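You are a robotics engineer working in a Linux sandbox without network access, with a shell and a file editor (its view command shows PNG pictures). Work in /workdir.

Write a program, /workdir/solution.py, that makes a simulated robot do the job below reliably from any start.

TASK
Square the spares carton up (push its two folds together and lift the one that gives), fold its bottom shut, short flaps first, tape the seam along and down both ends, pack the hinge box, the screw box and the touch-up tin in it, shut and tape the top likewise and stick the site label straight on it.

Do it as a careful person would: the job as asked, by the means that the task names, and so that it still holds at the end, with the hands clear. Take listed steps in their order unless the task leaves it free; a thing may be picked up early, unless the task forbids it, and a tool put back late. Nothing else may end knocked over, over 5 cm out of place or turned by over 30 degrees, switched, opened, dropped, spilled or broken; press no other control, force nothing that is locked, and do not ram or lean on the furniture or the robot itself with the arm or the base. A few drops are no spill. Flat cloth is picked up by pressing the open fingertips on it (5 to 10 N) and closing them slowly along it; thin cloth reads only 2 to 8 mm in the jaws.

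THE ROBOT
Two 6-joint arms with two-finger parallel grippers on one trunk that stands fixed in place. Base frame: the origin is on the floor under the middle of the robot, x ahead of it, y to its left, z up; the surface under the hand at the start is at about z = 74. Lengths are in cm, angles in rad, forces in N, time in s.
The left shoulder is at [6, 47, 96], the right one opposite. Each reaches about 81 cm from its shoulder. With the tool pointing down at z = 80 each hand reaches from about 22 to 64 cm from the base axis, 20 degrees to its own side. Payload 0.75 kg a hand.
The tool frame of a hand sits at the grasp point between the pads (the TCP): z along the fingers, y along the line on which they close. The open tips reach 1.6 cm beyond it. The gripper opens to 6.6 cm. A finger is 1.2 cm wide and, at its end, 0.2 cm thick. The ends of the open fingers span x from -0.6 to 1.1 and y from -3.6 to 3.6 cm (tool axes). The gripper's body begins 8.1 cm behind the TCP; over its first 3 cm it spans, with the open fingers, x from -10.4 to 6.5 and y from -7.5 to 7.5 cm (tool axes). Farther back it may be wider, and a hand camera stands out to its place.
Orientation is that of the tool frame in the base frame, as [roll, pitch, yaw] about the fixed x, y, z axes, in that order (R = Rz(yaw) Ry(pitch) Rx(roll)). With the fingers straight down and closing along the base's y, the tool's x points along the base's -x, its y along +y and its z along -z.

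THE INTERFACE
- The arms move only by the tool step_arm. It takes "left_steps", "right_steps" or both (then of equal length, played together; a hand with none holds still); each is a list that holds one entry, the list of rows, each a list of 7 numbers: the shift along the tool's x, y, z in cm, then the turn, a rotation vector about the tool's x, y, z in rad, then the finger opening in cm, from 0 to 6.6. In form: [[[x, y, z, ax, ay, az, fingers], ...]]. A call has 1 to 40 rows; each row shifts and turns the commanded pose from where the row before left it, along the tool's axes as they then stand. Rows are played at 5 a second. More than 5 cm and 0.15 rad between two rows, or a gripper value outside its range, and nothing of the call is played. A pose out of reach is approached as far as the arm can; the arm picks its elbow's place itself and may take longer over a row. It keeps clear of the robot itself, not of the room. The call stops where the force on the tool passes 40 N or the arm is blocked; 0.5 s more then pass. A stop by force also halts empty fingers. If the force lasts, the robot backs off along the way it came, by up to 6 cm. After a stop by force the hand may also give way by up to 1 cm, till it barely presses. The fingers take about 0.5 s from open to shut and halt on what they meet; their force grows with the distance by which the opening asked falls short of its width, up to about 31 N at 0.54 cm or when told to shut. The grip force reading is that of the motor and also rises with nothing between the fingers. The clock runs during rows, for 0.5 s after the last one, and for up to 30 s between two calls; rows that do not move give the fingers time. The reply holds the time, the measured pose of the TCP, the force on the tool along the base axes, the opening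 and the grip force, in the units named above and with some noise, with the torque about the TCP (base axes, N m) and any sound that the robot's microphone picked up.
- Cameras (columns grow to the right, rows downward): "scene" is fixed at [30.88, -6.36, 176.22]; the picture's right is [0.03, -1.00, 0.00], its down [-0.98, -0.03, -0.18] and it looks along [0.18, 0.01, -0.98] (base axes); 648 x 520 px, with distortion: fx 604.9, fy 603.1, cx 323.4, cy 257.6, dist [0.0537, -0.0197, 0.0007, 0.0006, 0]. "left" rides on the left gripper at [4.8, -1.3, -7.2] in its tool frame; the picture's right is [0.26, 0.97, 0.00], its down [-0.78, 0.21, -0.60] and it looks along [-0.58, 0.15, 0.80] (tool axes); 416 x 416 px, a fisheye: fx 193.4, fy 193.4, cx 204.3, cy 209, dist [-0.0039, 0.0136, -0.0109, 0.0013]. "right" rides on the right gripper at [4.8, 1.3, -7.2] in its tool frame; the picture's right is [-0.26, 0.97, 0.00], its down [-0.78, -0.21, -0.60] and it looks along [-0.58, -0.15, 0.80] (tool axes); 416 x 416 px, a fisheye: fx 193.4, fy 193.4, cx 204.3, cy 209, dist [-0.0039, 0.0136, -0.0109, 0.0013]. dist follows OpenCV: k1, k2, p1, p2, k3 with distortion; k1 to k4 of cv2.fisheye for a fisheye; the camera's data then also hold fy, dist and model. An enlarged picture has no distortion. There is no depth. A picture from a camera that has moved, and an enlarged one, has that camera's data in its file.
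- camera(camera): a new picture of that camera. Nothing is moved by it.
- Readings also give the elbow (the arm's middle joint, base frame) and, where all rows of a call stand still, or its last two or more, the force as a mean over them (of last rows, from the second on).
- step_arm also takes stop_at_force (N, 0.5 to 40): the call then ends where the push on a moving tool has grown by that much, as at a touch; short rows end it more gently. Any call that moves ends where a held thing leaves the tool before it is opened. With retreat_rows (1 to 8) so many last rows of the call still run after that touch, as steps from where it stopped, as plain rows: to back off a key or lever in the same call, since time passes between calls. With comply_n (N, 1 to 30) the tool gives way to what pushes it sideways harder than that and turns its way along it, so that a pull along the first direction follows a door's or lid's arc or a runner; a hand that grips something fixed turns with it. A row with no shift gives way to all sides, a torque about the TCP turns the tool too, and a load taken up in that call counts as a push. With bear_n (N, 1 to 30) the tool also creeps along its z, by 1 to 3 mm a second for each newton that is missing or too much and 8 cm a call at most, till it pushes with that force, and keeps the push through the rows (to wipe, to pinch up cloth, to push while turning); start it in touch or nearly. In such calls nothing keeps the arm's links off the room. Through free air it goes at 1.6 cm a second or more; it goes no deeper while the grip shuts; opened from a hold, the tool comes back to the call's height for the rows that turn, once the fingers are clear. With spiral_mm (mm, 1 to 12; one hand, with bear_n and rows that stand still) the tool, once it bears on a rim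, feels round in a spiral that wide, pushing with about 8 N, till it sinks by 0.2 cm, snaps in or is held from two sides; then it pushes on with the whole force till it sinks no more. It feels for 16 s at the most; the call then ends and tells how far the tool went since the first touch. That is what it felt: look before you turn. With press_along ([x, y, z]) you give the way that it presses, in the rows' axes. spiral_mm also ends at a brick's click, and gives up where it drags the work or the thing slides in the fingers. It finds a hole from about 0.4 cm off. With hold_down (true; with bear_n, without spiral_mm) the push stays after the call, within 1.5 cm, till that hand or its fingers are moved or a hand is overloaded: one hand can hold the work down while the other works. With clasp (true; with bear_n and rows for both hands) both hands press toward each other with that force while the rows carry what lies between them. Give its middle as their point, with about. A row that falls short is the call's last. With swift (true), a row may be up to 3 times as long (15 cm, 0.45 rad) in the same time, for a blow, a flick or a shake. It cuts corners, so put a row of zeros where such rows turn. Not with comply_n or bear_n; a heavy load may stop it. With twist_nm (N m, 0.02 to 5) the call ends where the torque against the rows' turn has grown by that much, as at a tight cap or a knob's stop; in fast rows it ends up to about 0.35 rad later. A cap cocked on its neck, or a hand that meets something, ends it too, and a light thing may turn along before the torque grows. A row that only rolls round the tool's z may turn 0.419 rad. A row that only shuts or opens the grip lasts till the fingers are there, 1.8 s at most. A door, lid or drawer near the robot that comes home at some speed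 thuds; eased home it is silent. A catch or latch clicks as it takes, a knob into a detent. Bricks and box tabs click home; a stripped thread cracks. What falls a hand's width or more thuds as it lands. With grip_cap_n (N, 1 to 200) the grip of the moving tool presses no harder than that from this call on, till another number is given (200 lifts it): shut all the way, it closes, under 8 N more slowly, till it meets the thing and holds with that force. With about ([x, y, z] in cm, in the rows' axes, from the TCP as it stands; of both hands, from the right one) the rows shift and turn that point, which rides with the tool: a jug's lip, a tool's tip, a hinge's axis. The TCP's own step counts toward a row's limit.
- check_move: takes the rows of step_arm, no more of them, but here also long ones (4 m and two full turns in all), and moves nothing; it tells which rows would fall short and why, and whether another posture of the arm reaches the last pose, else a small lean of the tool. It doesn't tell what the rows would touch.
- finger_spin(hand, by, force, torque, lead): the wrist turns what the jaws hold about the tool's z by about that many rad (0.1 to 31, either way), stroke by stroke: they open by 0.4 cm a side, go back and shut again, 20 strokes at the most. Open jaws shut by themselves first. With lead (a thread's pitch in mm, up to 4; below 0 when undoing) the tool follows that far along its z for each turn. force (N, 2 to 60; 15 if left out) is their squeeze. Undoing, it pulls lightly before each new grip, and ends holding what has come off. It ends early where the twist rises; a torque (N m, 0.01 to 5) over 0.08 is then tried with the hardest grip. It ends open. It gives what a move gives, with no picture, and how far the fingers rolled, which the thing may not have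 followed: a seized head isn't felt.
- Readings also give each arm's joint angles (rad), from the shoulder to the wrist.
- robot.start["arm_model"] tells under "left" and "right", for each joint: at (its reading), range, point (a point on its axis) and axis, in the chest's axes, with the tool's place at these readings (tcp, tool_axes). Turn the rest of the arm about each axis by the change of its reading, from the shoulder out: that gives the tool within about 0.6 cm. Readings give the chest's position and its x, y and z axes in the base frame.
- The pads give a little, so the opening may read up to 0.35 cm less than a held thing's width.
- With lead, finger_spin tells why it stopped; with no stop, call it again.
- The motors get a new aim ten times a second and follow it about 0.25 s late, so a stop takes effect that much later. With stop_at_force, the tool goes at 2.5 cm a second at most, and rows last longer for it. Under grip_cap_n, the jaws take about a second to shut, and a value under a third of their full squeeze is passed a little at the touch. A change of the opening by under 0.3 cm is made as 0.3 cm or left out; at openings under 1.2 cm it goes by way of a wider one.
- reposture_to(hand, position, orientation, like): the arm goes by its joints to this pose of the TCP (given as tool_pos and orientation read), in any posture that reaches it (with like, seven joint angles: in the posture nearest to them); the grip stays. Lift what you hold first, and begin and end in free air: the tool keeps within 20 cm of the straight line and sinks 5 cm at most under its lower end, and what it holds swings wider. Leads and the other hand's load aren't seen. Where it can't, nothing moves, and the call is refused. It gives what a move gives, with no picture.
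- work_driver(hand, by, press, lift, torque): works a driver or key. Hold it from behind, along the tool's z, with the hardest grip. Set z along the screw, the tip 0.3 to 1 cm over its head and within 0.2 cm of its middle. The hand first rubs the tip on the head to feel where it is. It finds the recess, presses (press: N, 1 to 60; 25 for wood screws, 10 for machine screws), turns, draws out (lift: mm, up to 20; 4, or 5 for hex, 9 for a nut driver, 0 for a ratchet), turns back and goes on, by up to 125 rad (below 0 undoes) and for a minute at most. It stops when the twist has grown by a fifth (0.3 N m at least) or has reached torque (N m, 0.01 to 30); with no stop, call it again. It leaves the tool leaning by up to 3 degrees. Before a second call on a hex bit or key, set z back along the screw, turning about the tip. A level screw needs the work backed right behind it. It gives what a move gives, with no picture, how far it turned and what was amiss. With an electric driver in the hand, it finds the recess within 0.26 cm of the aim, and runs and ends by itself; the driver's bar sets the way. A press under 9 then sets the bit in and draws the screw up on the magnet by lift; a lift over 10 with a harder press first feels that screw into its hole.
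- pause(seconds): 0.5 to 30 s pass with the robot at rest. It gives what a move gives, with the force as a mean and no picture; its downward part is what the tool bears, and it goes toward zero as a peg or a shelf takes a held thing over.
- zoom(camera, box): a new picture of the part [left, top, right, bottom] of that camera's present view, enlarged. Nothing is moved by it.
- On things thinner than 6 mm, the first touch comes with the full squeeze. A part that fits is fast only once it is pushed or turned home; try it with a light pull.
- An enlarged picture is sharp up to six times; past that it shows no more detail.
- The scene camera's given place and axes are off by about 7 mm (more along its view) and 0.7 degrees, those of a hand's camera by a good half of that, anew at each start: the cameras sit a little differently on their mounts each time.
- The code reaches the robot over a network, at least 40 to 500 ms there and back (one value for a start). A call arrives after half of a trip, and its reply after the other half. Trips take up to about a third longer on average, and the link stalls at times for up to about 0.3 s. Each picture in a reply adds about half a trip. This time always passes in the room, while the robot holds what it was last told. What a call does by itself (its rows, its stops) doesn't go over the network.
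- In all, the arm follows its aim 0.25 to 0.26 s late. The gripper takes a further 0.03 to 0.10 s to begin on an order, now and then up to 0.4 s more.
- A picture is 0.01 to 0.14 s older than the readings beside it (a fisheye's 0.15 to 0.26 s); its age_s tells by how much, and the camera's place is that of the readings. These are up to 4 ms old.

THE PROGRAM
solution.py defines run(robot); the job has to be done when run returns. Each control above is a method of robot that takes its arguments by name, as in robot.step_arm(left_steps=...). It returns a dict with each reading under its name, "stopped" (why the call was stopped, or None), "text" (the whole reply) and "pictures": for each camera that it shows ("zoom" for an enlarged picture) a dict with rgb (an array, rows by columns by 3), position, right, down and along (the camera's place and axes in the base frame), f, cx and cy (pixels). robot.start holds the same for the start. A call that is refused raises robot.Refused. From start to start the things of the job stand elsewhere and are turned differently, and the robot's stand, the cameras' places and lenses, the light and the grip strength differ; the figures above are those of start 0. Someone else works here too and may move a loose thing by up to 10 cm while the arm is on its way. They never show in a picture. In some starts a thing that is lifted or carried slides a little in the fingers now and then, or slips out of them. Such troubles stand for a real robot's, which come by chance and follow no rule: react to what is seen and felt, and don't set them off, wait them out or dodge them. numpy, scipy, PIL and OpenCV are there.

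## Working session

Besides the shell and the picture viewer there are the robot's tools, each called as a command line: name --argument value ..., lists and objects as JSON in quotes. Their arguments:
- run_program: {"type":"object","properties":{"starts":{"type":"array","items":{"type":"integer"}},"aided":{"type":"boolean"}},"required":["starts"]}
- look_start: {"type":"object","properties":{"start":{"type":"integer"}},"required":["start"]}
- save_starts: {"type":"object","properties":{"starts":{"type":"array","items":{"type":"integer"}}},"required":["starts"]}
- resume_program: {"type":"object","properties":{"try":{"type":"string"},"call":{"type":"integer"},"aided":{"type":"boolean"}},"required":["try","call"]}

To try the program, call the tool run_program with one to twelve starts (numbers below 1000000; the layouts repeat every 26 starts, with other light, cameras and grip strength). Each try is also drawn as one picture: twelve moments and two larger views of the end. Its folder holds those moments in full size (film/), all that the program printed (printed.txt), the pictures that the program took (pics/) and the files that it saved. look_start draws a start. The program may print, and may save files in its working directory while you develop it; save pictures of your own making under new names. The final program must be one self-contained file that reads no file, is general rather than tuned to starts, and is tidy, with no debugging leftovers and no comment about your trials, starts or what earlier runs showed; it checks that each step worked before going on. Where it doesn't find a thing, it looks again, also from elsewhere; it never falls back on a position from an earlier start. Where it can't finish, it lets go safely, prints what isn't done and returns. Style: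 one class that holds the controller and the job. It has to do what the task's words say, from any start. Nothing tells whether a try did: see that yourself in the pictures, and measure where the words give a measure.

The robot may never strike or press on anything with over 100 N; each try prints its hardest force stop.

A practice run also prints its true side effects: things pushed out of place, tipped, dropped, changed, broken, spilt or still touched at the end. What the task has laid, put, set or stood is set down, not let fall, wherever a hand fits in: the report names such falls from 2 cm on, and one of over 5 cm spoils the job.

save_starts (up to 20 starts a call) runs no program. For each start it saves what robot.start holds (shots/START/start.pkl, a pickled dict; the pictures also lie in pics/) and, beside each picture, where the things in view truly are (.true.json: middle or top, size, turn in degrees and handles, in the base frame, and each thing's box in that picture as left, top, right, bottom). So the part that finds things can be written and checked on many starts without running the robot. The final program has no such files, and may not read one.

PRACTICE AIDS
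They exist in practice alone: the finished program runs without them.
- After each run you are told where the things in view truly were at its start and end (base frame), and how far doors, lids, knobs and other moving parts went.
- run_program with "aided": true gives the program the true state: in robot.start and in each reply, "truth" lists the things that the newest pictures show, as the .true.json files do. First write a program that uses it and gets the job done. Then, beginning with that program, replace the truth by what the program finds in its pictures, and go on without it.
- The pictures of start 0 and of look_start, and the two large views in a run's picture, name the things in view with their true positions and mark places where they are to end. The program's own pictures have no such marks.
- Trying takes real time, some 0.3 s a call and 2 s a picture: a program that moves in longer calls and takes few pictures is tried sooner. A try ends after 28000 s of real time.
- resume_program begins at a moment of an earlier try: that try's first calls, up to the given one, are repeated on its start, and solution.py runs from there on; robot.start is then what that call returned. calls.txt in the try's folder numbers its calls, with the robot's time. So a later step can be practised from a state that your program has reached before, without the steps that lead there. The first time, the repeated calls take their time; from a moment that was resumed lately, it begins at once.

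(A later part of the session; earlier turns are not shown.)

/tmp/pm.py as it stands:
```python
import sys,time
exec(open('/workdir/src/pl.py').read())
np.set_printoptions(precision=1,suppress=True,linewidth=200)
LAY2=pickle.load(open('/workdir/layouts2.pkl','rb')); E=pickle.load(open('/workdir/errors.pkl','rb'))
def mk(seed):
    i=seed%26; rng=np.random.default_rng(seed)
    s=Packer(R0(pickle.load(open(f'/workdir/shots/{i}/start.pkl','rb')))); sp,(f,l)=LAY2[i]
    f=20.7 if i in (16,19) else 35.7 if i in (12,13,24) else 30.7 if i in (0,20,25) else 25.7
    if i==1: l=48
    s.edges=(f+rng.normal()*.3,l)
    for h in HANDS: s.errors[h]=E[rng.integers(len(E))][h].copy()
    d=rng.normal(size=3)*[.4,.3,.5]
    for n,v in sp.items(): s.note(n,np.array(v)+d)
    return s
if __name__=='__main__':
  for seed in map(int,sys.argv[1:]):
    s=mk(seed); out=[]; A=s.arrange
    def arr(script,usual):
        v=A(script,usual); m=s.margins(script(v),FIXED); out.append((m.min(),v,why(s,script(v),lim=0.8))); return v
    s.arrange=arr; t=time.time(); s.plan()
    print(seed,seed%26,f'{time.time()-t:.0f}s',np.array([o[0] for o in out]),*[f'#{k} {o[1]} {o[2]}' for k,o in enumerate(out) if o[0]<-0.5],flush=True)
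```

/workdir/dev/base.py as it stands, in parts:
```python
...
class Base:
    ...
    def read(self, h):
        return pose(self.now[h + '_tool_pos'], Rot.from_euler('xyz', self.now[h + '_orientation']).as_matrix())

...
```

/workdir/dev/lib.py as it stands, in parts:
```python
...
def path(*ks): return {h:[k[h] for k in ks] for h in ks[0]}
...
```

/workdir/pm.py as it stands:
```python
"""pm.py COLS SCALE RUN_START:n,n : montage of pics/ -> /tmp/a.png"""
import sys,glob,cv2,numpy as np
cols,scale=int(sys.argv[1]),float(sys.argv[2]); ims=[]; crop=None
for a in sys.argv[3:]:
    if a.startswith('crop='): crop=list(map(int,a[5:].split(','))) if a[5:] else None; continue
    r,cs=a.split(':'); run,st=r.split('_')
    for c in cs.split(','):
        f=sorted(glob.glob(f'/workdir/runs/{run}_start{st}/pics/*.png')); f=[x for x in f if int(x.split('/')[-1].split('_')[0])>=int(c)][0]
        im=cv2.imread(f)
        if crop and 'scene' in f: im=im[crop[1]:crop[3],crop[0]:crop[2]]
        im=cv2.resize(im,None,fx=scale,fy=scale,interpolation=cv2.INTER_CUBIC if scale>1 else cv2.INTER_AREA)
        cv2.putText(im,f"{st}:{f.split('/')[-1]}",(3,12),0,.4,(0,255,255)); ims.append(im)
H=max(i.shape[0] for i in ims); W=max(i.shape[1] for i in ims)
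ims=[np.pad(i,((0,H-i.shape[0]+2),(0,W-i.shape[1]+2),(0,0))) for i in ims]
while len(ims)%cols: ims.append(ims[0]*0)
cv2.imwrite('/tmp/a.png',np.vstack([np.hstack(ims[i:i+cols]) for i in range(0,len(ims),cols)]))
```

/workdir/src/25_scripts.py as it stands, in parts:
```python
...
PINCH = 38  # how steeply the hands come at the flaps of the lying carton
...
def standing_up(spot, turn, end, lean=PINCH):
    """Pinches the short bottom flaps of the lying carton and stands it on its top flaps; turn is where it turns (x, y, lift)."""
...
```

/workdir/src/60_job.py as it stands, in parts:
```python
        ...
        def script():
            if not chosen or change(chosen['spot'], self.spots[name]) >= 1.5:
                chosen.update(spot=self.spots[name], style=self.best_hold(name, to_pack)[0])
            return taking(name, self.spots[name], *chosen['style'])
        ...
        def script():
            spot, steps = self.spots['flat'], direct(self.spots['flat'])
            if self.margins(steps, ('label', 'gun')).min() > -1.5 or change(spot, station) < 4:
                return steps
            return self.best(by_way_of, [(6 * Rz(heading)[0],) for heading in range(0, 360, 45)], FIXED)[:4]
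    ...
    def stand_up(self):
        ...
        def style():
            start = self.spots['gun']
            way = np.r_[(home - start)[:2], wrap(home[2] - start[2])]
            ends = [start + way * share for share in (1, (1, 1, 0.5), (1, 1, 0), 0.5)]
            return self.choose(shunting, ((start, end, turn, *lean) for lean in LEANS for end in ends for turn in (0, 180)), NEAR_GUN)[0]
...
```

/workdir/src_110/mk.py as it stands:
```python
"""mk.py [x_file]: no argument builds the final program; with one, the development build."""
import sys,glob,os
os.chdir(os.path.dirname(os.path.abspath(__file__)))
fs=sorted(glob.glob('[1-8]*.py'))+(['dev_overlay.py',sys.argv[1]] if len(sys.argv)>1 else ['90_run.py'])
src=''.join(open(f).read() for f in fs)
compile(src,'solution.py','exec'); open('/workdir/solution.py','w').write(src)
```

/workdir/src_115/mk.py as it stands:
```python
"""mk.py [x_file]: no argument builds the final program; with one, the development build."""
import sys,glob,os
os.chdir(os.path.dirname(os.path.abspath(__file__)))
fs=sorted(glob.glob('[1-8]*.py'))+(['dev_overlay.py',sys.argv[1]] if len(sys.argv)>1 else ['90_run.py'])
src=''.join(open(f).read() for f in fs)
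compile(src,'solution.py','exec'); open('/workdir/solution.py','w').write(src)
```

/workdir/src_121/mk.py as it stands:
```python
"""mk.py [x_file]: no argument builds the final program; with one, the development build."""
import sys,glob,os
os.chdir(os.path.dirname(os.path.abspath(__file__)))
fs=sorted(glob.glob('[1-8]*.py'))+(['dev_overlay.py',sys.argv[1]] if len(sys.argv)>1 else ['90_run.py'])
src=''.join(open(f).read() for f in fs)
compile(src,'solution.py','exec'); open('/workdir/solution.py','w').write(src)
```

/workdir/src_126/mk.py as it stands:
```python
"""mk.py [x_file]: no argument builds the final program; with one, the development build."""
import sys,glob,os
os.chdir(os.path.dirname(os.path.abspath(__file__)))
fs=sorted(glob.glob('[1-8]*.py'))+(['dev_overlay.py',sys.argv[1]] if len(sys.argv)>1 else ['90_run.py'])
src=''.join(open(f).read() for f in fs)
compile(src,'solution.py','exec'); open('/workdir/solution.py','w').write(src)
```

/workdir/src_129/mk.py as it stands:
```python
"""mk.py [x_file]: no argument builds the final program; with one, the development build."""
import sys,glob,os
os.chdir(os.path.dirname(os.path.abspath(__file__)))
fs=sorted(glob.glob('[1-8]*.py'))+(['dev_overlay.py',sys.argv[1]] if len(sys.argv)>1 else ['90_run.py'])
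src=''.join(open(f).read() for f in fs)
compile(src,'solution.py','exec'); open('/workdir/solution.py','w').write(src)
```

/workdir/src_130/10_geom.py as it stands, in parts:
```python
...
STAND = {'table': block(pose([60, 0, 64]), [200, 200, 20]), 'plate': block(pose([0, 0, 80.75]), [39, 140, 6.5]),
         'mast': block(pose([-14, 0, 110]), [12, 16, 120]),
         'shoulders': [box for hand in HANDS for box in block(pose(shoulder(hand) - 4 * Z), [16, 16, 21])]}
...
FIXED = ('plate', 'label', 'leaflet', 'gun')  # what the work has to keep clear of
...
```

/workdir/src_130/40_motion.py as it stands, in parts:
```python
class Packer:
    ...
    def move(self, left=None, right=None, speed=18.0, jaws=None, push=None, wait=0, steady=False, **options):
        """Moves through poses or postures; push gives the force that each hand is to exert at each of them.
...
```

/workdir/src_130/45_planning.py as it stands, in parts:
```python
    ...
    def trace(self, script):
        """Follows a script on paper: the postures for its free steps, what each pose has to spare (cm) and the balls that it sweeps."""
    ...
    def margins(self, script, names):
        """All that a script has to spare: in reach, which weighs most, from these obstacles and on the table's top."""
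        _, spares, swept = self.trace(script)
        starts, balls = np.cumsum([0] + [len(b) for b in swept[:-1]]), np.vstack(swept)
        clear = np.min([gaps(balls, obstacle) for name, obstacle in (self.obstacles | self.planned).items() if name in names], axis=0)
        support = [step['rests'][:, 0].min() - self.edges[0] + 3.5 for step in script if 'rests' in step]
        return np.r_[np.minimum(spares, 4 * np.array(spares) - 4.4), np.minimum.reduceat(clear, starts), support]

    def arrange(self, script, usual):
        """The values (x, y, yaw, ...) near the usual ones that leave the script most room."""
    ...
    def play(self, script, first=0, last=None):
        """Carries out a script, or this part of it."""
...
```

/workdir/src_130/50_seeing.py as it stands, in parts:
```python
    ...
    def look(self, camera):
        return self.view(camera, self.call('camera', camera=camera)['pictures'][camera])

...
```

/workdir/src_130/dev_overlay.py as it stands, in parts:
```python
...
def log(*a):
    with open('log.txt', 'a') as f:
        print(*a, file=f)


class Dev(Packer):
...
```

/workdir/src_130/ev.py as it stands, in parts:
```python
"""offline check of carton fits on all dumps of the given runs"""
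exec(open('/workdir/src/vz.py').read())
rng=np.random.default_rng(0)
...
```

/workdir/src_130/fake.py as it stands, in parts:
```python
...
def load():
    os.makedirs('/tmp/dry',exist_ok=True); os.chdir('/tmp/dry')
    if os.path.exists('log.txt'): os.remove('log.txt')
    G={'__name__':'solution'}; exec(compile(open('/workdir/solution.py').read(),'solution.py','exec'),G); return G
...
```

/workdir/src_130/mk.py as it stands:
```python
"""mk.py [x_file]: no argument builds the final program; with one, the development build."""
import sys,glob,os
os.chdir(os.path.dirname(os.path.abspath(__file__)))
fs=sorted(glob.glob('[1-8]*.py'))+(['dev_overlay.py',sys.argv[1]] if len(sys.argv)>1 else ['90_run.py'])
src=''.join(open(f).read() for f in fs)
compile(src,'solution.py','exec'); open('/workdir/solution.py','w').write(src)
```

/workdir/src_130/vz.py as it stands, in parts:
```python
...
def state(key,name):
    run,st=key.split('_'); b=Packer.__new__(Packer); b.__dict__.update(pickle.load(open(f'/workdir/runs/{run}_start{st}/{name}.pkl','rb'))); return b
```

```bash
cd /workdir; sed -n '/^== 6t/,/FAILED share/p' runs/141_start200302/log.txt | cut -c1-200; python3 - <<'E'
import pickle,glob
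for f in sorted(glob.glob('/workdir/runs/141_start200302/dump/*.pkl'))[-2:]:
    print(f, pickle.load(open(f,'rb'))['things'].get('red tape gun'))
E
ls runs/141_start200302/pics | grep png | tail -7 | tr '\n' ' '; n=$(ls runs/141_start200302/pics | grep png | tail -5 | cut -c1-3 | tr '\n' ',' ); python3 pm.py 3 0.8 141_200302:${n%,}
```

```text
== 6t call 178 t 378
[179] tape:2105 L p[33.2 -7.8 94.7] e[-0.3 -0.1  0. ] F[-0. -0. 30.] w4.52
[180] take_gun:2024 R p[ 52.6 -48.3  85.8] e[-0.   0.2 -0.5] F[2. 1. 2.] w5.48
[181] take_gun:2024 R p[ 52.7 -48.6  82.6] e[ 0.1 -0.   0.3] F[1. 1. 2.] w5.48
  find gun  share [0.86] [ 57.  -47.   -2.4] true [ 57.  -46.8  -2. ]
[183] take_gun:2027 R p[ 52.8 -48.6  82.3] e[ 0.1 -0.   0. ] F[-6. -1.  0.] w5.48
[184] take_gun:2027 R p[ 52.6 -48.6  76.2] e[-0.1 -0.  -0.1] F[ 1. -0.  2.] w5.48
[185] take_gun:2027 R p[ 53.5 -48.6  76.2] e[ 0.  -0.  -0.1] F[-7. -0.  2.] w5.48
[186] take_gun:2027 R p[ 53.5 -48.4  76.3] e[ 0.1  0.2 -0. ] F[-6.  0.  3.] w2.23
[187] take_gun:2032 R p[ 46.7 -48.4  90.4] e[-0.1  0.2  0.2] F[ 7.  2. -8.] w2.17 roller [-42.2  20.    3.9] aim [-42.4  20.    3.8] s-11
  slip [0.39 0.6  0.93 0.93 0.93 0.27] roller [ 0.47  0.   -3.51] swing 10.5
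  gun in hand (age 0): centre [0.5 0.3 0.9] handle [0.4 0.2 0.9] pivot 0.1
  style {'near': (0, 0), 'heel': 0, 'far': (160, 0)}
  NOTE 190 heard: thud | stopped in row 11 (right hand): the held thing left the tool; the commanded pose is now the measured one
[190] tape:2107 R p[ 47.6 -49.2 114.1] e[0. 0. 0.] F[ 1. -0.  0.] w0.0 roller [-42.7  24.   32.4] aim [-42.7  24.   32.4] s-28
TROUBLE a move ended early: stopped in row 11 (right hand): the held thing left the tool; the commanded pose is now the measured one [('tape', 2107), ('travel', 1334), ('travel', 1336)]
       T bbf=90 fbf=90 lbf=90 rbf=90 ltf=-0 bw=92 lw=88 rw=88 | spares [33.5, -18.1, 87.6] y-32.0 t90 | inside [38.0, -10.7, 92.1] y-32.0 tNone
[192] let_go:2235 R p[ 47.5 -49.2 114.5] e[-0.1 -0.1  0.4] F[ 2.  0. -1.] w0.0
[193] let_go:2242 R p[ 47.6 -49.3 114.3] e[-0.1 -0.1  0.3] F[6. 4. 1.] w2.99
[194] let_go:2245 R p[ 47.2 -46.3 118.1] e[-0.   0.1  0. ] F[-6. -3. -2.] w2.99
[195] let_go:2252 R p[ 31.2 -41.9 111.3] e[-0.  -0.1  0. ] F[4. 2. 4.] w2.99
  find gun FAILED share [0.1  0.22] [ 57.  -47.   -2.4] true [ 41.9 -43.6  19. ]
/workdir/runs/141_start200302/dump/0232_right.pkl {'name': 'red tape gun', 'centre': [41.9, -43.6, 76.7], 'size': [30.7, 12.5, 5.8], 'yaw': 19.0, 'tilt': 175, 'foot_top_z': [72.4, 81.0], 'handles': [[32.5, -45.0, 75.9]], 'call': 231}
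/workdir/runs/141_start200302/dump/0233_scene.pkl {'name': 'red tape gun', 'centre': [41.9, -43.6, 76.7], 'size': [30.7, 12.5, 5.8], 'yaw': 19.0, 'tilt': 175, 'foot_top_z': [72.4, 81.0], 'handles': [[32.5, -45.0, 75.9]], 'call': 231}
252_right.png 253_scene.png 254_scene.png 256_right.png 258_right.png 260_right.png 261_scene.png 
```

View /tmp/a.png

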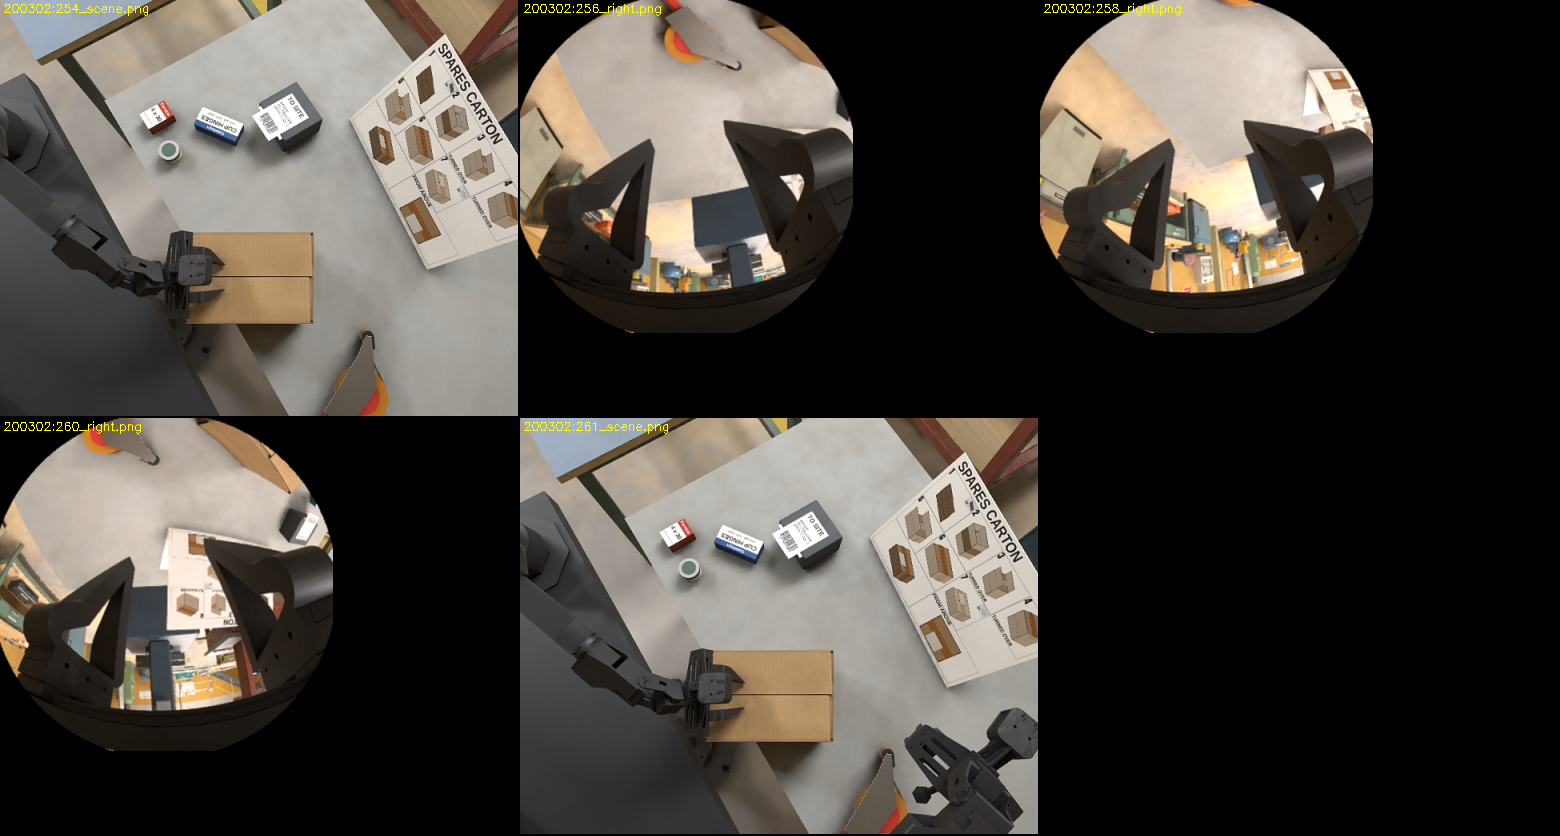

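```bash
cd /workdir/src; sed -n 1,172p 30_vision.py; sed -n 1,40p 25_scripts.py; cat vz.py | cut -c1-200; sed -n 1,40p 10_geom.py | grep -v "^import\|^from\|^$"
```

```text
# ---------------------------------------------------------------- pictures

def camera_pose(picture):
    R = Rotation.from_matrix(np.column_stack([picture['right'], picture['down'], picture['along']]))
    return pose(picture['position'], R.as_matrix())


def project(picture, eye, points):
    """The pixels at which a camera at the pose eye sees these points."""
    d = (np.asarray(points, float) - eye[:3, 3]) @ eye[:3, :3]
    x, y, z = d[..., 0], d[..., 1], d[..., 2]
    if picture.get('model') == 'fisheye':
        r = np.hypot(x, y) + 1e-9
        angle = np.arctan2(r, z)
        scale = angle * np.polyval([*picture['dist'][::-1], 1], np.minimum(angle, 1.3) ** 2) / r
        x, y = x * scale, y * scale
    else:
        x, y = x / z, y / z
        k1, k2, p1, p2, k3 = picture.get('dist', np.zeros(5))
        r2 = np.minimum(x * x + y * y, 1.5)
        scale = 1 + r2 * (k1 + r2 * (k2 + r2 * k3))
        x, y = x * scale + 2 * p1 * x * y + p2 * (r2 + 2 * x * x), y * scale + 2 * p2 * x * y + p1 * (r2 + 2 * y * y)
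    return np.stack([picture['cx'] + picture['f'] * x, picture['cy'] + picture.get('fy', picture['f']) * y], axis=-1)


def sample(image, pixels):
    """The image's values at these pixels, 0 outside it."""
    pixels = np.float32(pixels)
    return cv2.remap(image, pixels[..., 0], pixels[..., 1], cv2.INTER_LINEAR)


def grid(xs, ys, z):
    return np.stack([*np.meshgrid(xs, ys, indexing='ij'), np.full((len(xs), len(ys)), float(z))], axis=-1)


def ramp(value, low, high):
    return np.clip((value - low) / (high - low), 0, 1)


def table_grey(picture):
    points = grid(np.arange(36, 75), np.arange(-62, 40), TABLE)
    rgb = sample(picture['rgb'], project(picture, camera_pose(picture), points)).reshape(-1, 3) + 1.0
    light = rgb.mean(axis=1)
    plain = (np.abs(rgb[:, 0] - rgb[:, 2]) < 0.34 * light) & (light > 0.55 * np.percentile(light[light > 2], 80))
    return np.float32(np.median(rgb[plain], axis=0))


def colours(view, pixels):
    """How well a view fits each of the things' colours at these pixels, from 0 to 1."""
    values = sample(view['image'], pixels)
    rgb, known = values[..., :3], values[..., 3]
    r, g, b = rgb.transpose(2, 0, 1) + 0.03
    warm, rosy, light = (r - b) / (r + b), (r - g) / (r + g), rgb.mean(axis=2)
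    card = ramp(warm, 0.12, 0.22) * ramp(warm, 0.56, 0.48) * ramp(rosy, 0.24, 0.18) * ramp(light, 0.1, 0.2)
    return {'card': card, 'face': card * ramp(light, 0.45, 0.75), 'lit card': ramp(warm, 0.12, 0.22) * ramp(light, 0.33, 0.55),
            'orange': ramp(warm, 0.42, 0.55) * ramp(rosy, 0.42, 0.34),
            'red': ramp(rosy, 0.04, 0.14) * ramp(rosy / np.maximum(warm, 0.01), 0.6, 0.8),
            'blue': ramp(warm, -0.04, -0.16) * ramp(light, 0.15, 0.3),
            'green': ramp(rosy, -0.025, -0.06) * ramp(g - 0.35 * r - 0.65 * b, 0.005, 0.04),
            'white': ramp(light, 0.95, 1.25) * ramp(np.abs(warm), 0.2, 0.1),
            'pale': ramp(light, 0.55, 1.05),
            'plain': ramp(light, 0.45, 0.7) * ramp(warm, 0.26, 0.12),
            'paper': 0.5 + np.clip(light + 3 * warm - 1, -0.5, 0.5) * ramp(warm, 0.22, 0.14) * ramp(light, 0.35, 0.5),
            'dark': ramp(light, 0.7, 0.5) * ramp(np.abs(warm), 0.3, 0.2) * known,
            'known': known, 'rgb': rgb, 'rosy': rosy}


def balanced(picture, grey):
    """The picture in shares of the table's grey, with a fourth channel that tells where it shows anything."""
    rgb = cv2.GaussianBlur(np.float32(picture['rgb']), (0, 0), 0.7) / grey
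    rows, columns = np.indices(rgb.shape[:2])
    known = (np.hypot(columns - picture['cx'], rows - picture['cy']) < 195) | (picture.get('model') != 'fisheye')
    return np.dstack([rgb, np.float32(known)])


def cast(origin, points, parts):
    """The colour that each ray from the origin through the points meets first, '' for none."""
    depth, first = np.full(points.shape[:-1], np.inf), np.full(points.shape[:-1], -1)
    for i, (_, frame, half, rounded) in enumerate(parts):
        start, way = app(inv(frame), origin) / half, (points - origin) @ frame[:3, :3] / half + 1e-9
        ends = (-1 - start) / way, (1 - start) / way
        near, far = np.minimum(*ends).max(axis=-1), np.maximum(*ends).min(axis=-1)
        hit = (0 < near) & (near < far) & (near < depth)
        if rounded:
            hit &= norm((start + near[..., None] * way)[..., :2]) < 1
        depth[hit], first[hit] = near[hit], i
    return np.array([p[0] for p in parts] + [''])[first]


def hidden(origin, points, balls):
    """Whether one of the balls lies between the origin and each point."""
    way, covered = points - origin, np.zeros(points.shape[:-1], bool)
    distance = norm(way)
    for to, radius in zip(balls[:, :3] - origin, balls[:, 3]):
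        along = way @ to / distance
        covered |= (along > math.sqrt(max(0, to @ to - radius ** 2))) & (along < distance + 1)
    return covered


def edge_points(half, rounded):
    """Points along a part's edges and the edges' directions, in its own frame and in half sizes."""
    if rounded:
        angles = np.linspace(0, 2 * math.pi, 32, endpoint=False)
        c, s = np.cos(angles), np.sin(angles)
        return np.column_stack([c, s, np.ones(32)]), np.column_stack([-s, c, np.zeros(32)])
    points, directions = [], []
    for axis in np.flatnonzero(half > 0.5):
        steps = np.linspace(-1, 1, int(5 * math.sqrt(half[axis])) + 4)[1:-1]
        for corner, step in itertools.product(itertools.product((-1, 1), repeat=2), steps):
            if half[2] > 0.05 or corner[1] > 0:
                points.append(np.insert(np.array(corner, float), axis, step))
                directions.append(np.eye(3)[axis])
    return np.array(points), np.array(directions)


def placed_points(parts, index, local):
    frames, halves = (np.array([p[k] for p in parts])[index] for k in (1, 2))
    return np.einsum('nij,nj->ni', frames[:, :3, :3], local * halves) + frames[:, :3, 3]


def outline(view, eye, parts, reach):
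    """Matches the outlines of a thing's colours with edges up to reach (cm) away in the picture.

    Gives the parts' numbers, points in their frames, the pixels found for them and the edges' normals there.
    """
    picture, origin = view['picture'], eye[:3, 3]
    marks = [(i, *edge_points(p[2], p[3])) for i, p in enumerate(parts) if p[0] in TRACED]
    index = np.concatenate([[i] * len(points) for i, points, _ in marks])
    local, directions = (np.vstack([m[k] for m in marks]) for k in (1, 2))
    points, colour = placed_points(parts, index, local), np.array([p[0] for p in parts])[index]
    directions = placed_points(parts, index, local + directions) - points
    directions /= norm(directions)[:, None]
    side = np.cross(directions, points - origin)
    side /= norm(side)[:, None] + 1e-9
    pixel = norm(points - origin) / picture['f']
    offsets = np.column_stack([-2.5 * pixel, -0.2 * pixel, 0.2 * pixel, 2.5 * pixel])
    seen = cast(origin, points[:, None] + offsets[..., None] * side[:, None], parts)
    own = seen == colour[:, None]
    side[own[:, 3]] *= -1
    at = project(picture, eye, points)
    keep = (own[:, 0] == own[:, 1]) & (own[:, 1] != own[:, 2]) & (own[:, 2] == own[:, 3]) & (seen != 'any').all(axis=1)
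    keep &= (colour != 'pale') | (seen == 'dark').any(axis=1)
    keep &= (sample(view['image'], at[None])[0, :, 3] > 0.9) & ~hidden(origin, points, view['arms'])
    if not keep.any():
        return index[keep], local[keep], at[keep], at[keep], 0
    index, local, points, colour, directions, side, at = (a[keep] for a in (index, local, points, colour, directions, side, at))
    normal = (project(picture, eye, points + 0.05 * directions) - at)[:, ::-1] * [1, -1]
    normal *= np.sign(((project(picture, eye, points + 0.05 * side) - at) * normal).sum(axis=1, keepdims=True)) / norm(normal)[:, None]
    span = np.maximum(reach / pixel[keep], 1.5)[:, None]
    steps = np.arange(-math.ceil(span.max()) - 3, math.ceil(span.max()) + 3.1, 0.5)
    maps = colours(view, at[:, None] + steps[:, None] * normal[:, None])
    fits, dark, known = sum(maps[c] * (colour == c)[:, None] for c in set(colour)), maps['dark'], maps['known']
    drop = (fits[:, :-12] + fits[:, 3:-9] - fits[:, 9:-3] - fits[:, 12:]) / 2 * (known[:, 12:] > 0.9) * (np.abs(steps[6:-6]) <= span)
    trusted = np.isin(colour, ('pale', 'green')) | (colour == 'card') & ~hidden(origin, points, view['arms'] * [1, 1, 1, 1.8])
    drop *= (np.minimum(dark[:, 12:], dark[:, 9:-3]) < 0.5) | trusted[:, None]
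    best = (drop - 0.15 * np.abs(steps[6:-6]) / span).argmax(axis=1)
    found = at + steps[6:-6][best][:, None] * normal
    profile = sample(view['image'], found[:, None] + np.linspace(-2.5, 2.5, 11)[:, None] * normal[:, None])[..., :3]
    contrast = profile[:, :1] - profile[:, -1:]
    share = np.clip(((profile - profile[:, -1:]) * contrast).sum(axis=2) / ((contrast ** 2).sum(axis=2) + 1e-6), 0, 1)
    found += ((share.sum(axis=1) - 0.5) / 2 - 2.5)[:, None] * normal
    good = drop[np.arange(len(best)), best] > 0.35
    return index[good], local[good], found[good], normal[good], len(good)


TRACED = ('card', 'face', 'red', 'blue', 'green', 'pale', 'plain')

ERROR_SPREAD = (np.repeat([0.7, 1.2, 0.012], [2, 1, 3]),  # of the scene camera's place and axes
                np.repeat([0.04, 0.4, 0.006, 0.001, 0.3, 0.5, 0.006], [6, 3, 2, 1, 2, 1, 3]))  # of an arm's joints, footing, camera
NUDGE = 0.001



# ---------------------------------------------------------------- the moves
#
# A script is a list of steps. A step holds the arguments of Packer.move. With 'free' its hand finds its own way
# to the pose; 'passes' gives points that the work passes through, give or take its 'sway', 'rests' those on which it comes to stand.
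# 'settle' names hands that are then in free air, 'feel' those on the table, 'holding' those with card in their jaws;
# 'rolls' is the way in which the gun lays tape, 'load' what the hand carries from this step on.

REMARKS = ('passes', 'sway', 'rests', 'holding', 'rolls', 'settle', 'feel', 'load')
BLADE = np.array([0, -3.3, 1.6])  # the end of a pad of the open hand
ROLLER = np.array([14.1, -5.2, 3.1])
GUN_BALLS = np.array([(3.65, 0.9, 2.9, 6), (10.5, -2.5, 2.9, 2.9), (14.1, -5.2, 1.5, 1.4), (14.1, -5.2, 4.7, 1.4), (-13.5, -1.75, 2.8, 1.9)])
LABEL_LOAD = dict(NO_LOAD, balls=np.array([(x, -0.27 * z, z, 1.8) for z in (5, 10) for x in (-2.5, 2.5, 2 + z / 2)]))
LABEL_START = np.array([4.1, -4.2, 0])  # over which point of the lid the label's near edge hangs at first
ROLLS = (72, -72, 62, -62, 50, -50)  # how far the gun may be rolled before it is lifted
TWISTS = (0, 5, -5, 10, -10, 15, -15)  # and how far it may be turned on the table
DRAGS = [({'left': (left, 9.5, 0.9), 'right': (right, -17, 1.3)}, lean) for lean in (15, 28, 40) for right in (6, -2) for left in (-11, -6, 0)]
LEANS = ((0, 0), (30, 0), (0, 20), (0, -20), (30, 25), (30, -25))  # of the hand that slides the gun: along its handle and across
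NEAR_GUN = ('plate', 'carton', 'leaflet')
DEEPEST = {'inverted': 135, 'upright': 127}  # how far the short flaps can be bent in
RESTING = {state: 0.56 * (angle - 9.5) for state, angle in DEEPEST.items()}  # and where they spring back to
TAILS = {'inverted': 5.2, 'upright': 4.0}  # how far down the near end the tape gun's roller goes
FLATTEST = {'inverted': 6, 'upright': 24}  # the gun's least slope there, with the hand over the robot's plate
NEAR = {'inverted': (8, 0), 'upright': (0, 12)}  # the further slope and the tilt that are planned for
TAPING = {'heel': (0, -4, -8, -12), 'near': list(itertools.product(range(0, 28, 3), (0, 12))),
          'far': sorted(itertools.product(range(115, 166, 5), (0, 4, 8)), key=lambda style: 2 * style[1] - style[0])}
PLACES = {'hinge box': (-7, -20), 'screw box': (6.7, 19), 'tin': (0.3, 0)}  # where along the seam each is packed, and the hand's roll there
DRIFT = {'inverted': np.array([0.3, -1, 3.5]), 'upright': np.zeros(3)}  # how the carton gives way while its long flaps are folded
PINCH = 38  # how steeply the hands come at the flaps of the lying carton
SPLAY = 18  # how far the long top flaps are bent outward; one that leans in would lock the short ones
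PITCH = 26  # the lean at which the hand's cameras fit between the long flaps
FLAP_OF = {'left': 0, 'right': 1}  # the short flap next to each hand while the seam runs across


def both(make, *values):
    """The poses of both hands for each of the values."""
    return {hand: [make(hand, value) for value in values] for hand in HANDS}


def unloaded(*hands):
import sys,glob,pickle,os,time
os.chdir('/workdir/src')
sys.path.insert(0,'/workdir/src')
exec(''.join(open(f).read() for f in sorted(glob.glob('[1-8]*.py'))))
np.set_printoptions(precision=2, suppress=True, linewidth=220)
STARTS=[31,45,47,49,37,38,42,32,35,28,46,41]
def dumps(s,run='059'): return [pickle.load(open(f,'rb')) for f in sorted(glob.glob(f'/workdir/runs/{run}_start{s}/dump/*.pkl'))]
def show(ims,cols,name='/tmp/a.png'):
    H=max(i.shape[0] for i in ims); W=max(i.shape[1] for i in ims)
    ims=[i if i.ndim==3 else np.dstack([i]*3) for i in ims]
    ims=[np.pad(np.clip(i,0,255).astype(np.uint8),((0,H-i.shape[0]+2),(0,W-i.shape[1]+2),(0,0))) for i in ims]
    while len(ims)%cols: ims.append(ims[0]*0)
    cv2.imwrite(name,np.vstack([np.hstack(ims[i:i+cols]) for i in range(0,len(ims),cols)])[...,::-1])
class R0:
    def __init__(s,now): s.start=now
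def setup(ds):
    b=Packer(R0(ds[0]['now'])); vs=[]
    for d in ds:
        b.now=d['now']; vs.append(b.view(d['src'],d['pic']))
    return b,vs
def truths(things):
    o={}
    for n,k,dy in (('flat','spares carton',90),('hinge box','hinge box',0),('screw box','screw box',90),('tin','touch-up tin',0),('gun','red tape gun',0),('label','site label',90)):
        if k in things: t=things[k]; o[n]=np.array([*t['centre'][:2],wrap(t['yaw']+dy)],float)
    return o
def draw(b,v,spots,reach=0.4,scale=1,crop=None):
    im=cv2.resize(v['picture']['rgb'],None,fx=scale,fy=scale,interpolation=cv2.INTER_CUBIC); eye=b.eye(v)
    for n,s in spots.items():
        parts=shape(n,s); i,l,f,nn,c=outline(v,eye,parts,reach)
        if len(i):
            for p,q in zip(project(v['picture'],eye,placed_points(parts,i,l)),f):
                cv2.circle(im,tuple(int(round(a)) for a in (q+.5)*scale-.5),0 if scale<2 else 1,(255,0,255),-1); cv2.circle(im,tuple(int(round(a)) for a in (p+.5)*scale-.5),0 if scale<2 else 1,(0,255,
    return im
def load(key,call):
    run,st=key.split('_'); f=[x for x in sorted(glob.glob(f'/workdir/runs/{run}_start{st}/dump/*.pkl')) if int(x.split('/')[-1][:4])>=call][0]
    d=pickle.load(open(f,'rb')); b=Packer(R0(d['now'])); b.errors=d['errors']; b.grey=d['grey']; b.spots=d['spots']; b.q={h:b.joints(h) for h in HANDS}
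    return b,b.view(d['src'],d['pic']),d
def true_carton(d,name,near):
    T=d['things']; t=T['inside']; f='bottom' if name=='inverted' else 'top'; c=T['left wall']['now']
    return np.array([*t['top'][:2], near+wrap(t['yaw']-near,180), c if name=='inverted' else 180-c]+[T.get(f'{w} {f} flap',{}).get('now',0) for w in ('left','right','front','back')])
def state(key,name):
    run,st=key.split('_'); b=Packer.__new__(Packer); b.__dict__.update(pickle.load(open(f'/workdir/runs/{run}_start{st}/{name}.pkl','rb'))); return b
"""Makes up, packs, tapes and labels the spares carton with two arms.
Lengths are in cm, forces in N; joint angles are in rad, all other angles in degrees.
"""
# ---------------------------------------------------------------- poses
X, Y, Z = np.eye(3)
TABLE = 74.0
def sin(angle):
    return math.sin(math.radians(angle))
def cos(angle):
    return math.cos(math.radians(angle))
def wrap(angle, period=360):
    return (angle + period / 2) % period - period / 2
def norm(v):
    return np.linalg.norm(v, axis=-1)
def unit(v):
    return np.asarray(v, float) / norm(v)
```

```bash
cd /workdir/src; cat > x_peek.py <<'E'

def run(robot):
    b = Dev(robot, '/workdir/runs/141_start484923/4.pkl')
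    def transform(script, state, spot):
        b.play(script, 0, 5)
        st = script[5]
        for i in range(len(st['left'])):
            b.move(left=st['left'][i], right=st['right'][i], speed=10)
            b.look('scene'); T = b.things
            log('   @', i, T['spares carton']['tilt'] if T['spares carton']['call'] == b.calls else None,
                *[(n, T[n]['centre'], round(T[n]['now'])) for n in ('front top flap', 'back top flap', 'back wall') if T[n]['call'] == b.calls])
        b.play(script, 6)
        raise KeyboardInterrupt
    b.transform = transform
    try: b.stand_up()
    except KeyboardInterrupt: pass


STATE, FIRST, LAST = None, 0, 3
E
python3 mk.py x_peek.py
```

```text
(no output)
```

resume_program --try "141_start484923" --call 139 --aided true

```text
start 484923: the program ran to its end; ended at 364 s after 49 calls; force stops 0; side effects: none; picture: runs/142_start484923/film.png
truly, at the start (base frame, cm): hinge box middle [42.7, 7.1, 75.8], turned 93.0 degrees; spares carton inside top [48.6, -24.8, 82.8], turned -126.0 degrees; screw box middle [35.7, -7.7, 75.9], turned -65.0 degrees; touch-up tin middle [32.4, 5.1, 76.0], turned 14.0 degrees; site label middle [55.9, 1.4, 81.5], turned -95.0 degrees; spares carton back wall middle [42.2, -41.1, 75.2], turned to 178.0 degrees (shut 90.0, open 0.0); spares carton back top flap middle [49.8, -46.6, 75.2], turned to 0.0 degrees (shut 90.0, open 0.0); spares carton back bottom flap middle [34.6, -35.6, 75.2], turned to 0.0 degrees (shut 90.0, open 0.0); spares carton right bottom flap middle [32.8, -38.6, 74.5], turned to -0.0 degrees (shut 90.0, open 0.0); spares carton left wall middle [54.3, -24.5, 74.9], turned to 2.0 degrees (shut 90.0, open 0.0); spares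 carton front top flap middle [59.8, -32.9, 74.2], turned to 0.0 degrees (shut 90.0, open 0.0); spares carton front bottom flap middle [44.6, -21.9, 74.2], turned to 0.0 degrees (shut 90.0, open 0.0); spares carton left top flap middle [61.5, -29.9, 74.9], turned to 0.0 degrees (shut 90.0, open 0.0); spares carton left bottom flap middle [47.0, -19.2, 74.9], turned to 0.0 degrees (shut 90.0, open 0.0); label feeder middle [58.5, 1.2, 77.7], turned -95.0 degrees; red tape gun middle [53.3, -69.6, 76.9], turned 9.0 degrees
truly, at the end (base frame, cm): spares carton middle [30.9, -5.5, 87.6], turned -91.0 degrees; hinge box middle [53.8, 23.5, 75.8], turned 0.0 degrees; spares carton inside top [39.6, -5.7, 92.1], turned -91.0 degrees; screw box middle [31.6, 25.6, 75.9], turned -90.0 degrees; touch-up tin middle [41.7, 25.8, 76.0], turned 14.0 degrees; site label middle [55.9, 1.4, 81.5], turned -95.0 degrees; spares carton right bottom flap middle [39.4, -18.7, 96.6], turned to -9.9 degrees (shut 90.0, open 0.0); spares carton left bottom flap middle [39.8, 7.0, 96.6], turned to -7.3 degrees (shut 90.0, open 0.0); spares carton front bottom flap middle [30.9, -5.5, 97.0], turned to 0.1 degrees (shut 90.0, open 0.0); spares carton right wall middle [39.4, -18.0, 87.6], turned to 89.1 degrees (shut 90.0, open 0.0); spares carton left wall middle [39.7, 6.4, 87.6], turned to 89.1 degrees (shut 90.0, open 0.0); spares carton back bottom flap middle [48.2, -6.0, 97.0], turned to 0.7 degrees (shut 90.0, open 0.0); spares carton back wall middle [48.2, -6.0, 87.6], turned to 90.9 degrees (shut 90.0, open 0.0); spares carton right top flap middle [39.4, -18.1, 78.7], turned to -1.4 degrees (shut 90.0, open 0.0); spares carton left top flap middle [39.7, 6.3, 78.7], turned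 to 1.4 degrees (shut 90.0, open 0.0); spares carton front top flap middle [31.0, -5.5, 78.3], turned to 1.1 degrees (shut 90.0, open 0.0)
truly, parts that move: spares carton back wall turns from 90 (shut) to 0 (open) degrees: 178 at the start, 45 to 178 on the way, 90.9 at the end; spares carton back top flap turns from 90 (shut) to 0 (open) degrees: 0 at the start, 0 to 0.4 on the way, 0.4 at the end; spares carton back bottom flap turns from 90 (shut) to 0 (open) degrees: 0 at the start, 0 to 0.7 on the way, 0.7 at the end; spares carton right bottom flap turns from 90 (shut) to 0 (open) degrees: -0 at the start, -33.3 to 0.1 on the way, -9.9 at the end; spares carton left wall turns from 90 (shut) to 0 (open) degrees: 2 at the start, 2 to 135 on the way, 89.1 at the end; spares carton front top flap turns from 90 (shut) to 0 (open) degrees: 0 at the start, 0 to 13.9 on the way, 1.1 at the end; spares carton front bottom flap turns from 90 (shut) to 0 (open) degrees: 0 at the start, 0 to 0.1 on the way, 0.1 at the end; spares carton left top flap turns from 90 (shut) to 0 (open) degrees: 0 at the start, 0 to 3.7 on the way, 1.4 at the end
```

```bash
cd /workdir; tail -30 runs/142_start484923/log.txt | cut -c1-200
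```

```text
[159] transform:2541 L p[32.1 -6.8 80.3] e[-0.5 -0.1  0. ] F[-2.  7.  2.] w3.51 R p[ 32.6 -31.   80.3] e[0.1 0.1 0.1] F[-1. -2.  3.] w3.47
[160] transform:2541 L p[32.2 -6.8 80.3] e[-0.4 -0.2  0.1] F[-2.  9.  4.] w0.23 R p[ 32.6 -31.   80.2] e[0.2 0.  0.1] F[-2. -3.  2.] w0.27
[161] transform:2541 L p[32.3 -6.6 82.6] e[-0.4 -0.2  0.2] F[  1. -10.  -4.] w0.23 R p[ 32.6 -32.8  82.7] e[0.1 0.1 0.3] F[ 2.  4. -5.] w0.27
[162] transform:2544 L p[30.1 -4.6 86. ] e[-0.5 -0.1  0.3] F[ 2. -9. -5.] w0.27 R p[ 30.3 -32.7  86. ] e[-0.1  0.3  0.1] F[-1.  3. -2.] w0.27
   @ 0 11 ('front top flap', [48.6, -20.1, 76.5], 0) ('back top flap', [51.7, -19.4, 93.5], 0) ('back wall', [42.5, -19.1, 95.2], 88)
[164] transform:2544 L p[28.1 -3.6 89. ] e[-0.5 -0.   0.2] F[ 0. -2. -5.] w0.23 R p[ 28.1 -31.8  89. ] e[-0.2  0.3 -0. ] F[ 1.  1. -5.] w0.27
   @ 1 21 ('front top flap', [44.5, -19.3, 76.4], 0) ('back top flap', [50.6, -18.5, 92.6], 0) ('back wall', [41.9, -18.1, 96.0], 88)
[166] transform:2544 L p[26.5 -2.7 91.7] e[-0.4 -0.   0.2] F[-0. -2. -4.] w0.23 R p[ 26.5 -31.   91.6] e[-0.1  0.2 -0.1] F[ 1.  2. -5.] w0.27
   @ 2 31 ('front top flap', [40.4, -18.3, 76.5], 1) ('back top flap', [49.3, -17.6, 91.3], 0) ('back wall', [41.2, -17.3, 96.1], 88)
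[168] transform:2544 L p[25.2 -1.7 94.2] e[-0.3  0.1  0.4] F[ 0. -2. -3.] w0.23 R p[ 24.9 -30.1  93.8] e[-0.2  0.2 -0.1] F[-3.  0. -2.] w0.27
   @ 3 41 ('front top flap', [36.4, -17.3, 76.8], 4) ('back wall', [40.4, -16.3, 95.9], 87)
[170] transform:2544 L p[25.4 -1.2 95.9] e[-0.1  0.1  0.4] F[-3.  4.  0.] w0.23 R p[ 24.9 -29.6  95.5] e[-0.1  0.2 -0.1] F[-3.  0. -1.] w0.27
   @ 4 50 ('front top flap', [33.8, -16.8, 77.1], 7) ('back wall', [40.6, -15.9, 95.1], 87)
[172] transform:2544 L p[26.7 -1.3 96.9] e[-0.   0.1  0.4] F[-3.  4.  1.] w0.27 R p[ 26.2 -29.6  96.6] e[-0.   0.2 -0.1] F[-3.  1. -2.] w0.27
   @ 5 56 ('front top flap', [33.0, -16.8, 77.5], 8) ('back wall', [41.7, -15.9, 94.6], 87)
[174] transform:2544 L p[28.6 -1.1 97.8] e[0.4 0.2 0.7] F[-2.  4.  4.] w0.27 R p[ 27.8 -29.6  97.2] e[0.1 0.3 0. ] F[-4.  0.  1.] w0.27
   @ 6 63 ('front top flap', [32.3, -16.6, 77.6], 9) ('back wall', [43.0, -15.6, 93.4], 85)
[176] transform:2544 L p[31.  -0.8 98.2] e[1.2 0.6 1.3] F[-1.  5.  9.] w0.27 R p[ 30.1 -29.8  97.5] e[0.8 0.1 0.6] F[-0. -2.  8.] w0.31
   @ 7 70 ('front top flap', [32.3, -16.5, 77.8], 10) ('back wall', [44.7, -15.0, 92.2], 83)
[178] transform:2544 L p[33.9 -0.2 98.3] e[2.4 1.2 2.1] F[-0.  9. 15.] w0.27 R p[ 32.  -29.8  97.3] e[0.9 0.2 1.2] F[ 1. -3. 16.] w0.43
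   @ 8 77 ('front top flap', [32.3, -16.1, 77.9], 12) ('back wall', [46.1, -14.2, 90.7], 79)
[180] transform:2544 L p[33.1  2.4 98.3] e[0.2 0.3 1.1] F[ 11. -11.   5.] w0.23 R p[ 32.5 -26.3  97.6] e[-0.1  0.1  0.4] F[-5. -4.  8.] w0.31
   @ 9 82 ('front top flap', [30.5, -13.0, 78.0], 14) ('back wall', [45.4, -11.5, 89.3], 83)
[182] transform:2544 L p[34.1  5.7 98.7] e[-0.4  0.   0.5] F[ 9. -9.  2.] w0.23 R p[ 33.8 -22.6  98.1] e[-0.2  0.1 -0.1] F[-7. -2.  1.] w0.31
   @ 10 84 ('front top flap', [30.5, -9.5, 78.3], 4) ('back wall', [46.5, -8.5, 89.5], 86)
[184] transform:2544 L p[35.5  9.3 99.3] e[-0.4 -0.  -0.1] F[ 9. -9. -0.] w0.23 R p[ 35.3 -18.9  99.1] e[-0.2  0.3 -0.2] F[-6. -3. -1.] w0.31
   @ 11 84 ('front top flap', [31.7, -6.2, 79.0], 1) ('back wall', [47.9, -5.1, 90.1], 87)
[186] transform:2548 L p[35.5  7.7 98.9] e[-0.4 -0.1  0.4] F[-7.  6.  3.] w0.27 R p[ 35.5 -17.9  98.4] e[ 0.1 -0.3 -0. ] F[-7. -6.  1.] w0.27
[187] transform:2548 L p[35.7  7.8 98.3] e[-0.2  0.  -0.2] F[-0.  1.  1.] w3.98 R p[ 35.5 -17.6  98.3] e[ 0.1  0.  -0.1] F[-3. -3.  1.] w3.98
[188] transform:2548 L p[ 35.8   8.5 104.2] e[-0.1  0.3  0.3] F[11. -9.  5.] w3.98 R p[ 35.3 -18.  103.9] e[-0.1  0.2 -0.1] F[8. 5. 3.] w3.98
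```

```bash
cd /workdir/src; grep -n "^FIXED\|^STAND\|^REST\|^HAND\b\|^HAND \|^LIMITS\|^NO_LOAD" -A1 10_geom.py | cut -c1-220; cat > /tmp/su.py <<'E'
exec(open('/workdir/src/vz.py').read())
seen=set()
for d in sorted(glob.glob('/workdir/runs/1[1-4][0-9]_start*'),reverse=True):
    n=int(d.split('start')[1])
    if n%26 in seen or not os.path.exists(d+'/5.pkl'): continue
    seen.add(n%26)
    b=state(d.split('/')[-1].replace('start',''),'5'); b.obstacles.update(STAND); station=b.stations['crease','inverted']
    if 'lying' not in b.spots: continue
    out=[]
    for lo in (-99,0):
        def script(style): return standing_up(b.spots['lying'], np.r_[style[:2],max(lo,style[2])], station, style[3])
        st=b.arrange(script,(*station[3:],PINCH)); sc=script(st)
        out+= [st.round(1), round(min(b.trace(sc)[1]),1), b.margins(sc,['label']).min().round(1), b.margins(sc,FIXED).min().round(1),'|']
    print(n%26,station[3:].round(1),*out)
E
python3 /tmp/su.py | sort -n
```

```text
133:LIMITS = np.array([[-3.05, 3.05], [-1.815, 1.2217], [0.035, 3.106], [-3.054, 3.054], [-1.8326, 2.199], [-3.054, 3.054]])
134-STIFFNESS = np.array([72.0, 320.0, 260.0, 75.0, 100.0, 12.0])  # N m per rad
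--
234:STAND = {'table': block(pose([60, 0, 64]), [200, 200, 20]), 'plate': block(pose([0, 0, 80.75]), [39, 140, 6.5]),
235-         'mast': block(pose([-14, 0, 110]), [12, 16, 120]),
--
238:FIXED = ('plate', 'label', 'leaflet', 'gun')  # what the work has to keep clear of
239:NO_LOAD = {'balls': np.zeros((0, 4)), 'point': np.array([0, 0, 1.6]), 'weight': 0.0, 'middle': np.zeros(3), 'dip': 1.1}
240:REST = np.array([0.2, -0.45, 1.85, 0.0, 1.55, 0.0])
241-
0 [38.  -8.6  1. ] [37.8 -8.3  0.  38. ] 1.9 1.9 1.9 | [37.8 -8.3  0.  38. ] 1.9 1.9 1.9 |
1 [34.8 -2.   1. ] [34.8 -2.   1.  42.2] 1.7 1.7 1.3 | [34.8 -2.   1.  42.2] 1.7 1.7 1.3 |
2 [33.1 -2.   1. ] [33.1 -2.   1.  44.9] 1.4 1.1 0.5 | [33.1 -2.   1.  44.9] 1.4 1.1 0.5 |
3 [35.4 -3.5  1. ] [35.4 -3.5  1.  39.1] 2.6 2.6 1.9 | [35.4 -3.5  1.  39.1] 2.6 2.6 1.9 |
4 [38.  -6.5  1. ] [38.  -6.5  1.  39.9] 2.4 2.4 1.9 | [38.  -6.5  1.  39.9] 2.4 2.4 1.9 |
5 [32.6 -8.3  0.2] [32.4 -8.1 -0.8 38.2] 1.8 1.6 1.6 | [32.4 -8.1 -0.4 38.2] 1.7 1.6 1.6 |
6 [ 37.5 -11.6   0.7] [ 37.2 -11.2  -2.7  37.1] 1.8 1.8 1.8 | [ 38.  -11.6   0.1  36.9] 1.7 1.7 1.7 |
7 [34.5 -9.1  1. ] [34.2 -8.8  1.2 41.4] 1.5 1.5 1.4 | [34.2 -8.8  1.2 41.4] 1.5 1.5 1.4 |
8 [33.  -7.4  1. ] [33.  -7.4  1.  47.8] 1.7 1.7 1.5 | [33.  -7.4  1.  47.8] 1.7 1.7 1.5 |
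9 [32.6 -1.8  0.9] [32.5 -1.7  0.6 38.1] 1.6 1.6 1.6 | [32.5 -1.7  0.6 38.1] 1.6 1.6 1.6 |
10 [34.6 -8.8  1. ] [34.6 -8.8  1.  42.5] 1.4 1.2 0.7 | [34.6 -8.8  1.  42.5] 1.4 1.2 0.7 |
11 [ 37. -11.  -0.] [ 36.5 -10.5  -4.1  38.3] 1.8 1.8 1.8 | [ 37.  -11.   -0.2  38. ] 1.7 1.7 1.7 |
12 [ 36.6 -10.5  -0.3] [35.2 -8.9 -6.6 40.8] 1.5 1.5 1.3 | [32.7 -6.2 -0.3 41. ] 1.5 1.5 1.3 |
13 [38.  -8.5  1. ] [37.2 -7.7 -0.6 39.6] 1.6 1.6 1.3 | [37.1 -7.6 -0.3 39.6] 1.6 1.6 1.3 |
14 [35.  -8.9  1. ] [34.9 -8.9  1.  41.6] 1.5 1.5 1.2 | [34.9 -8.9  1.  41.6] 1.5 1.5 1.2 |
15 [38.  -4.3  1. ] [38.  -4.3  1.  39.3] 2.7 2.7 1.8 | [38.  -4.3  1.  39.3] 2.7 2.7 1.8 |
16 [ 35.5 -11.6   1. ] [ 35.5 -11.6   1.   42.2] 1.4 1.4 0.9 | [ 35.5 -11.6   1.   42.2] 1.4 1.4 0.9 |
17 [ 38.  -10.1   1. ] [ 37.8 -10.    0.7  40.5] 1.6 1.6 1.5 | [ 37.8 -10.    0.7  40.5] 1.6 1.6 1.5 |
18 [38.  -2.1  1. ] [38.  -2.1  1.  38.2] 2.9 2.9 2.0 | [38.  -2.1  1.  38.2] 2.9 2.9 2.0 |
19 [ 32.3 -13.4  -2.4] [ 33.  -13.   -6.4  40.4] 1.3 0.7 0.4 | [ 32.5 -13.2  -2.4  38.8] 1.1 0.0 0.0 |
20 [38.  -4.4  1. ] [38.  -4.4  1.  38.7] 2.5 2.5 1.9 | [38.  -4.4  1.  38.7] 2.5 2.5 1.9 |
21 [ 34.9 -12.    1. ] [ 34.6 -11.5  -2.5  38.5] 1.6 1.6 1.6 | [33.3 -8.8 -0.2 38.6] 1.6 1.6 1.6 |
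22 [33.2 -2.   1. ] [33.2 -2.   1.  39.6] 2.7 2.7 1.8 | [33.2 -2.   1.  39.6] 2.7 2.7 1.8 |
23 [ 33.4 -15.5   0.5] [ 33.9 -15.7  -4.8  41.6] 1.4 0.8 0.8 | [ 32.7 -14.6  -0.4  41.5] 1.4 0.8 0.8 |
24 [38.  -3.4  1. ] [38.  -3.4  1.  38. ] 2.8 2.8 2.0 | [38.  -3.4  1.  38. ] 2.8 2.8 2.0 |
25 [36.8 -5.6  1. ] [36.5 -5.4 -0.2 37.1] 1.9 1.9 1.9 | [36.5 -5.4  0.1 37.1] 1.9 1.9 1.9 |
```

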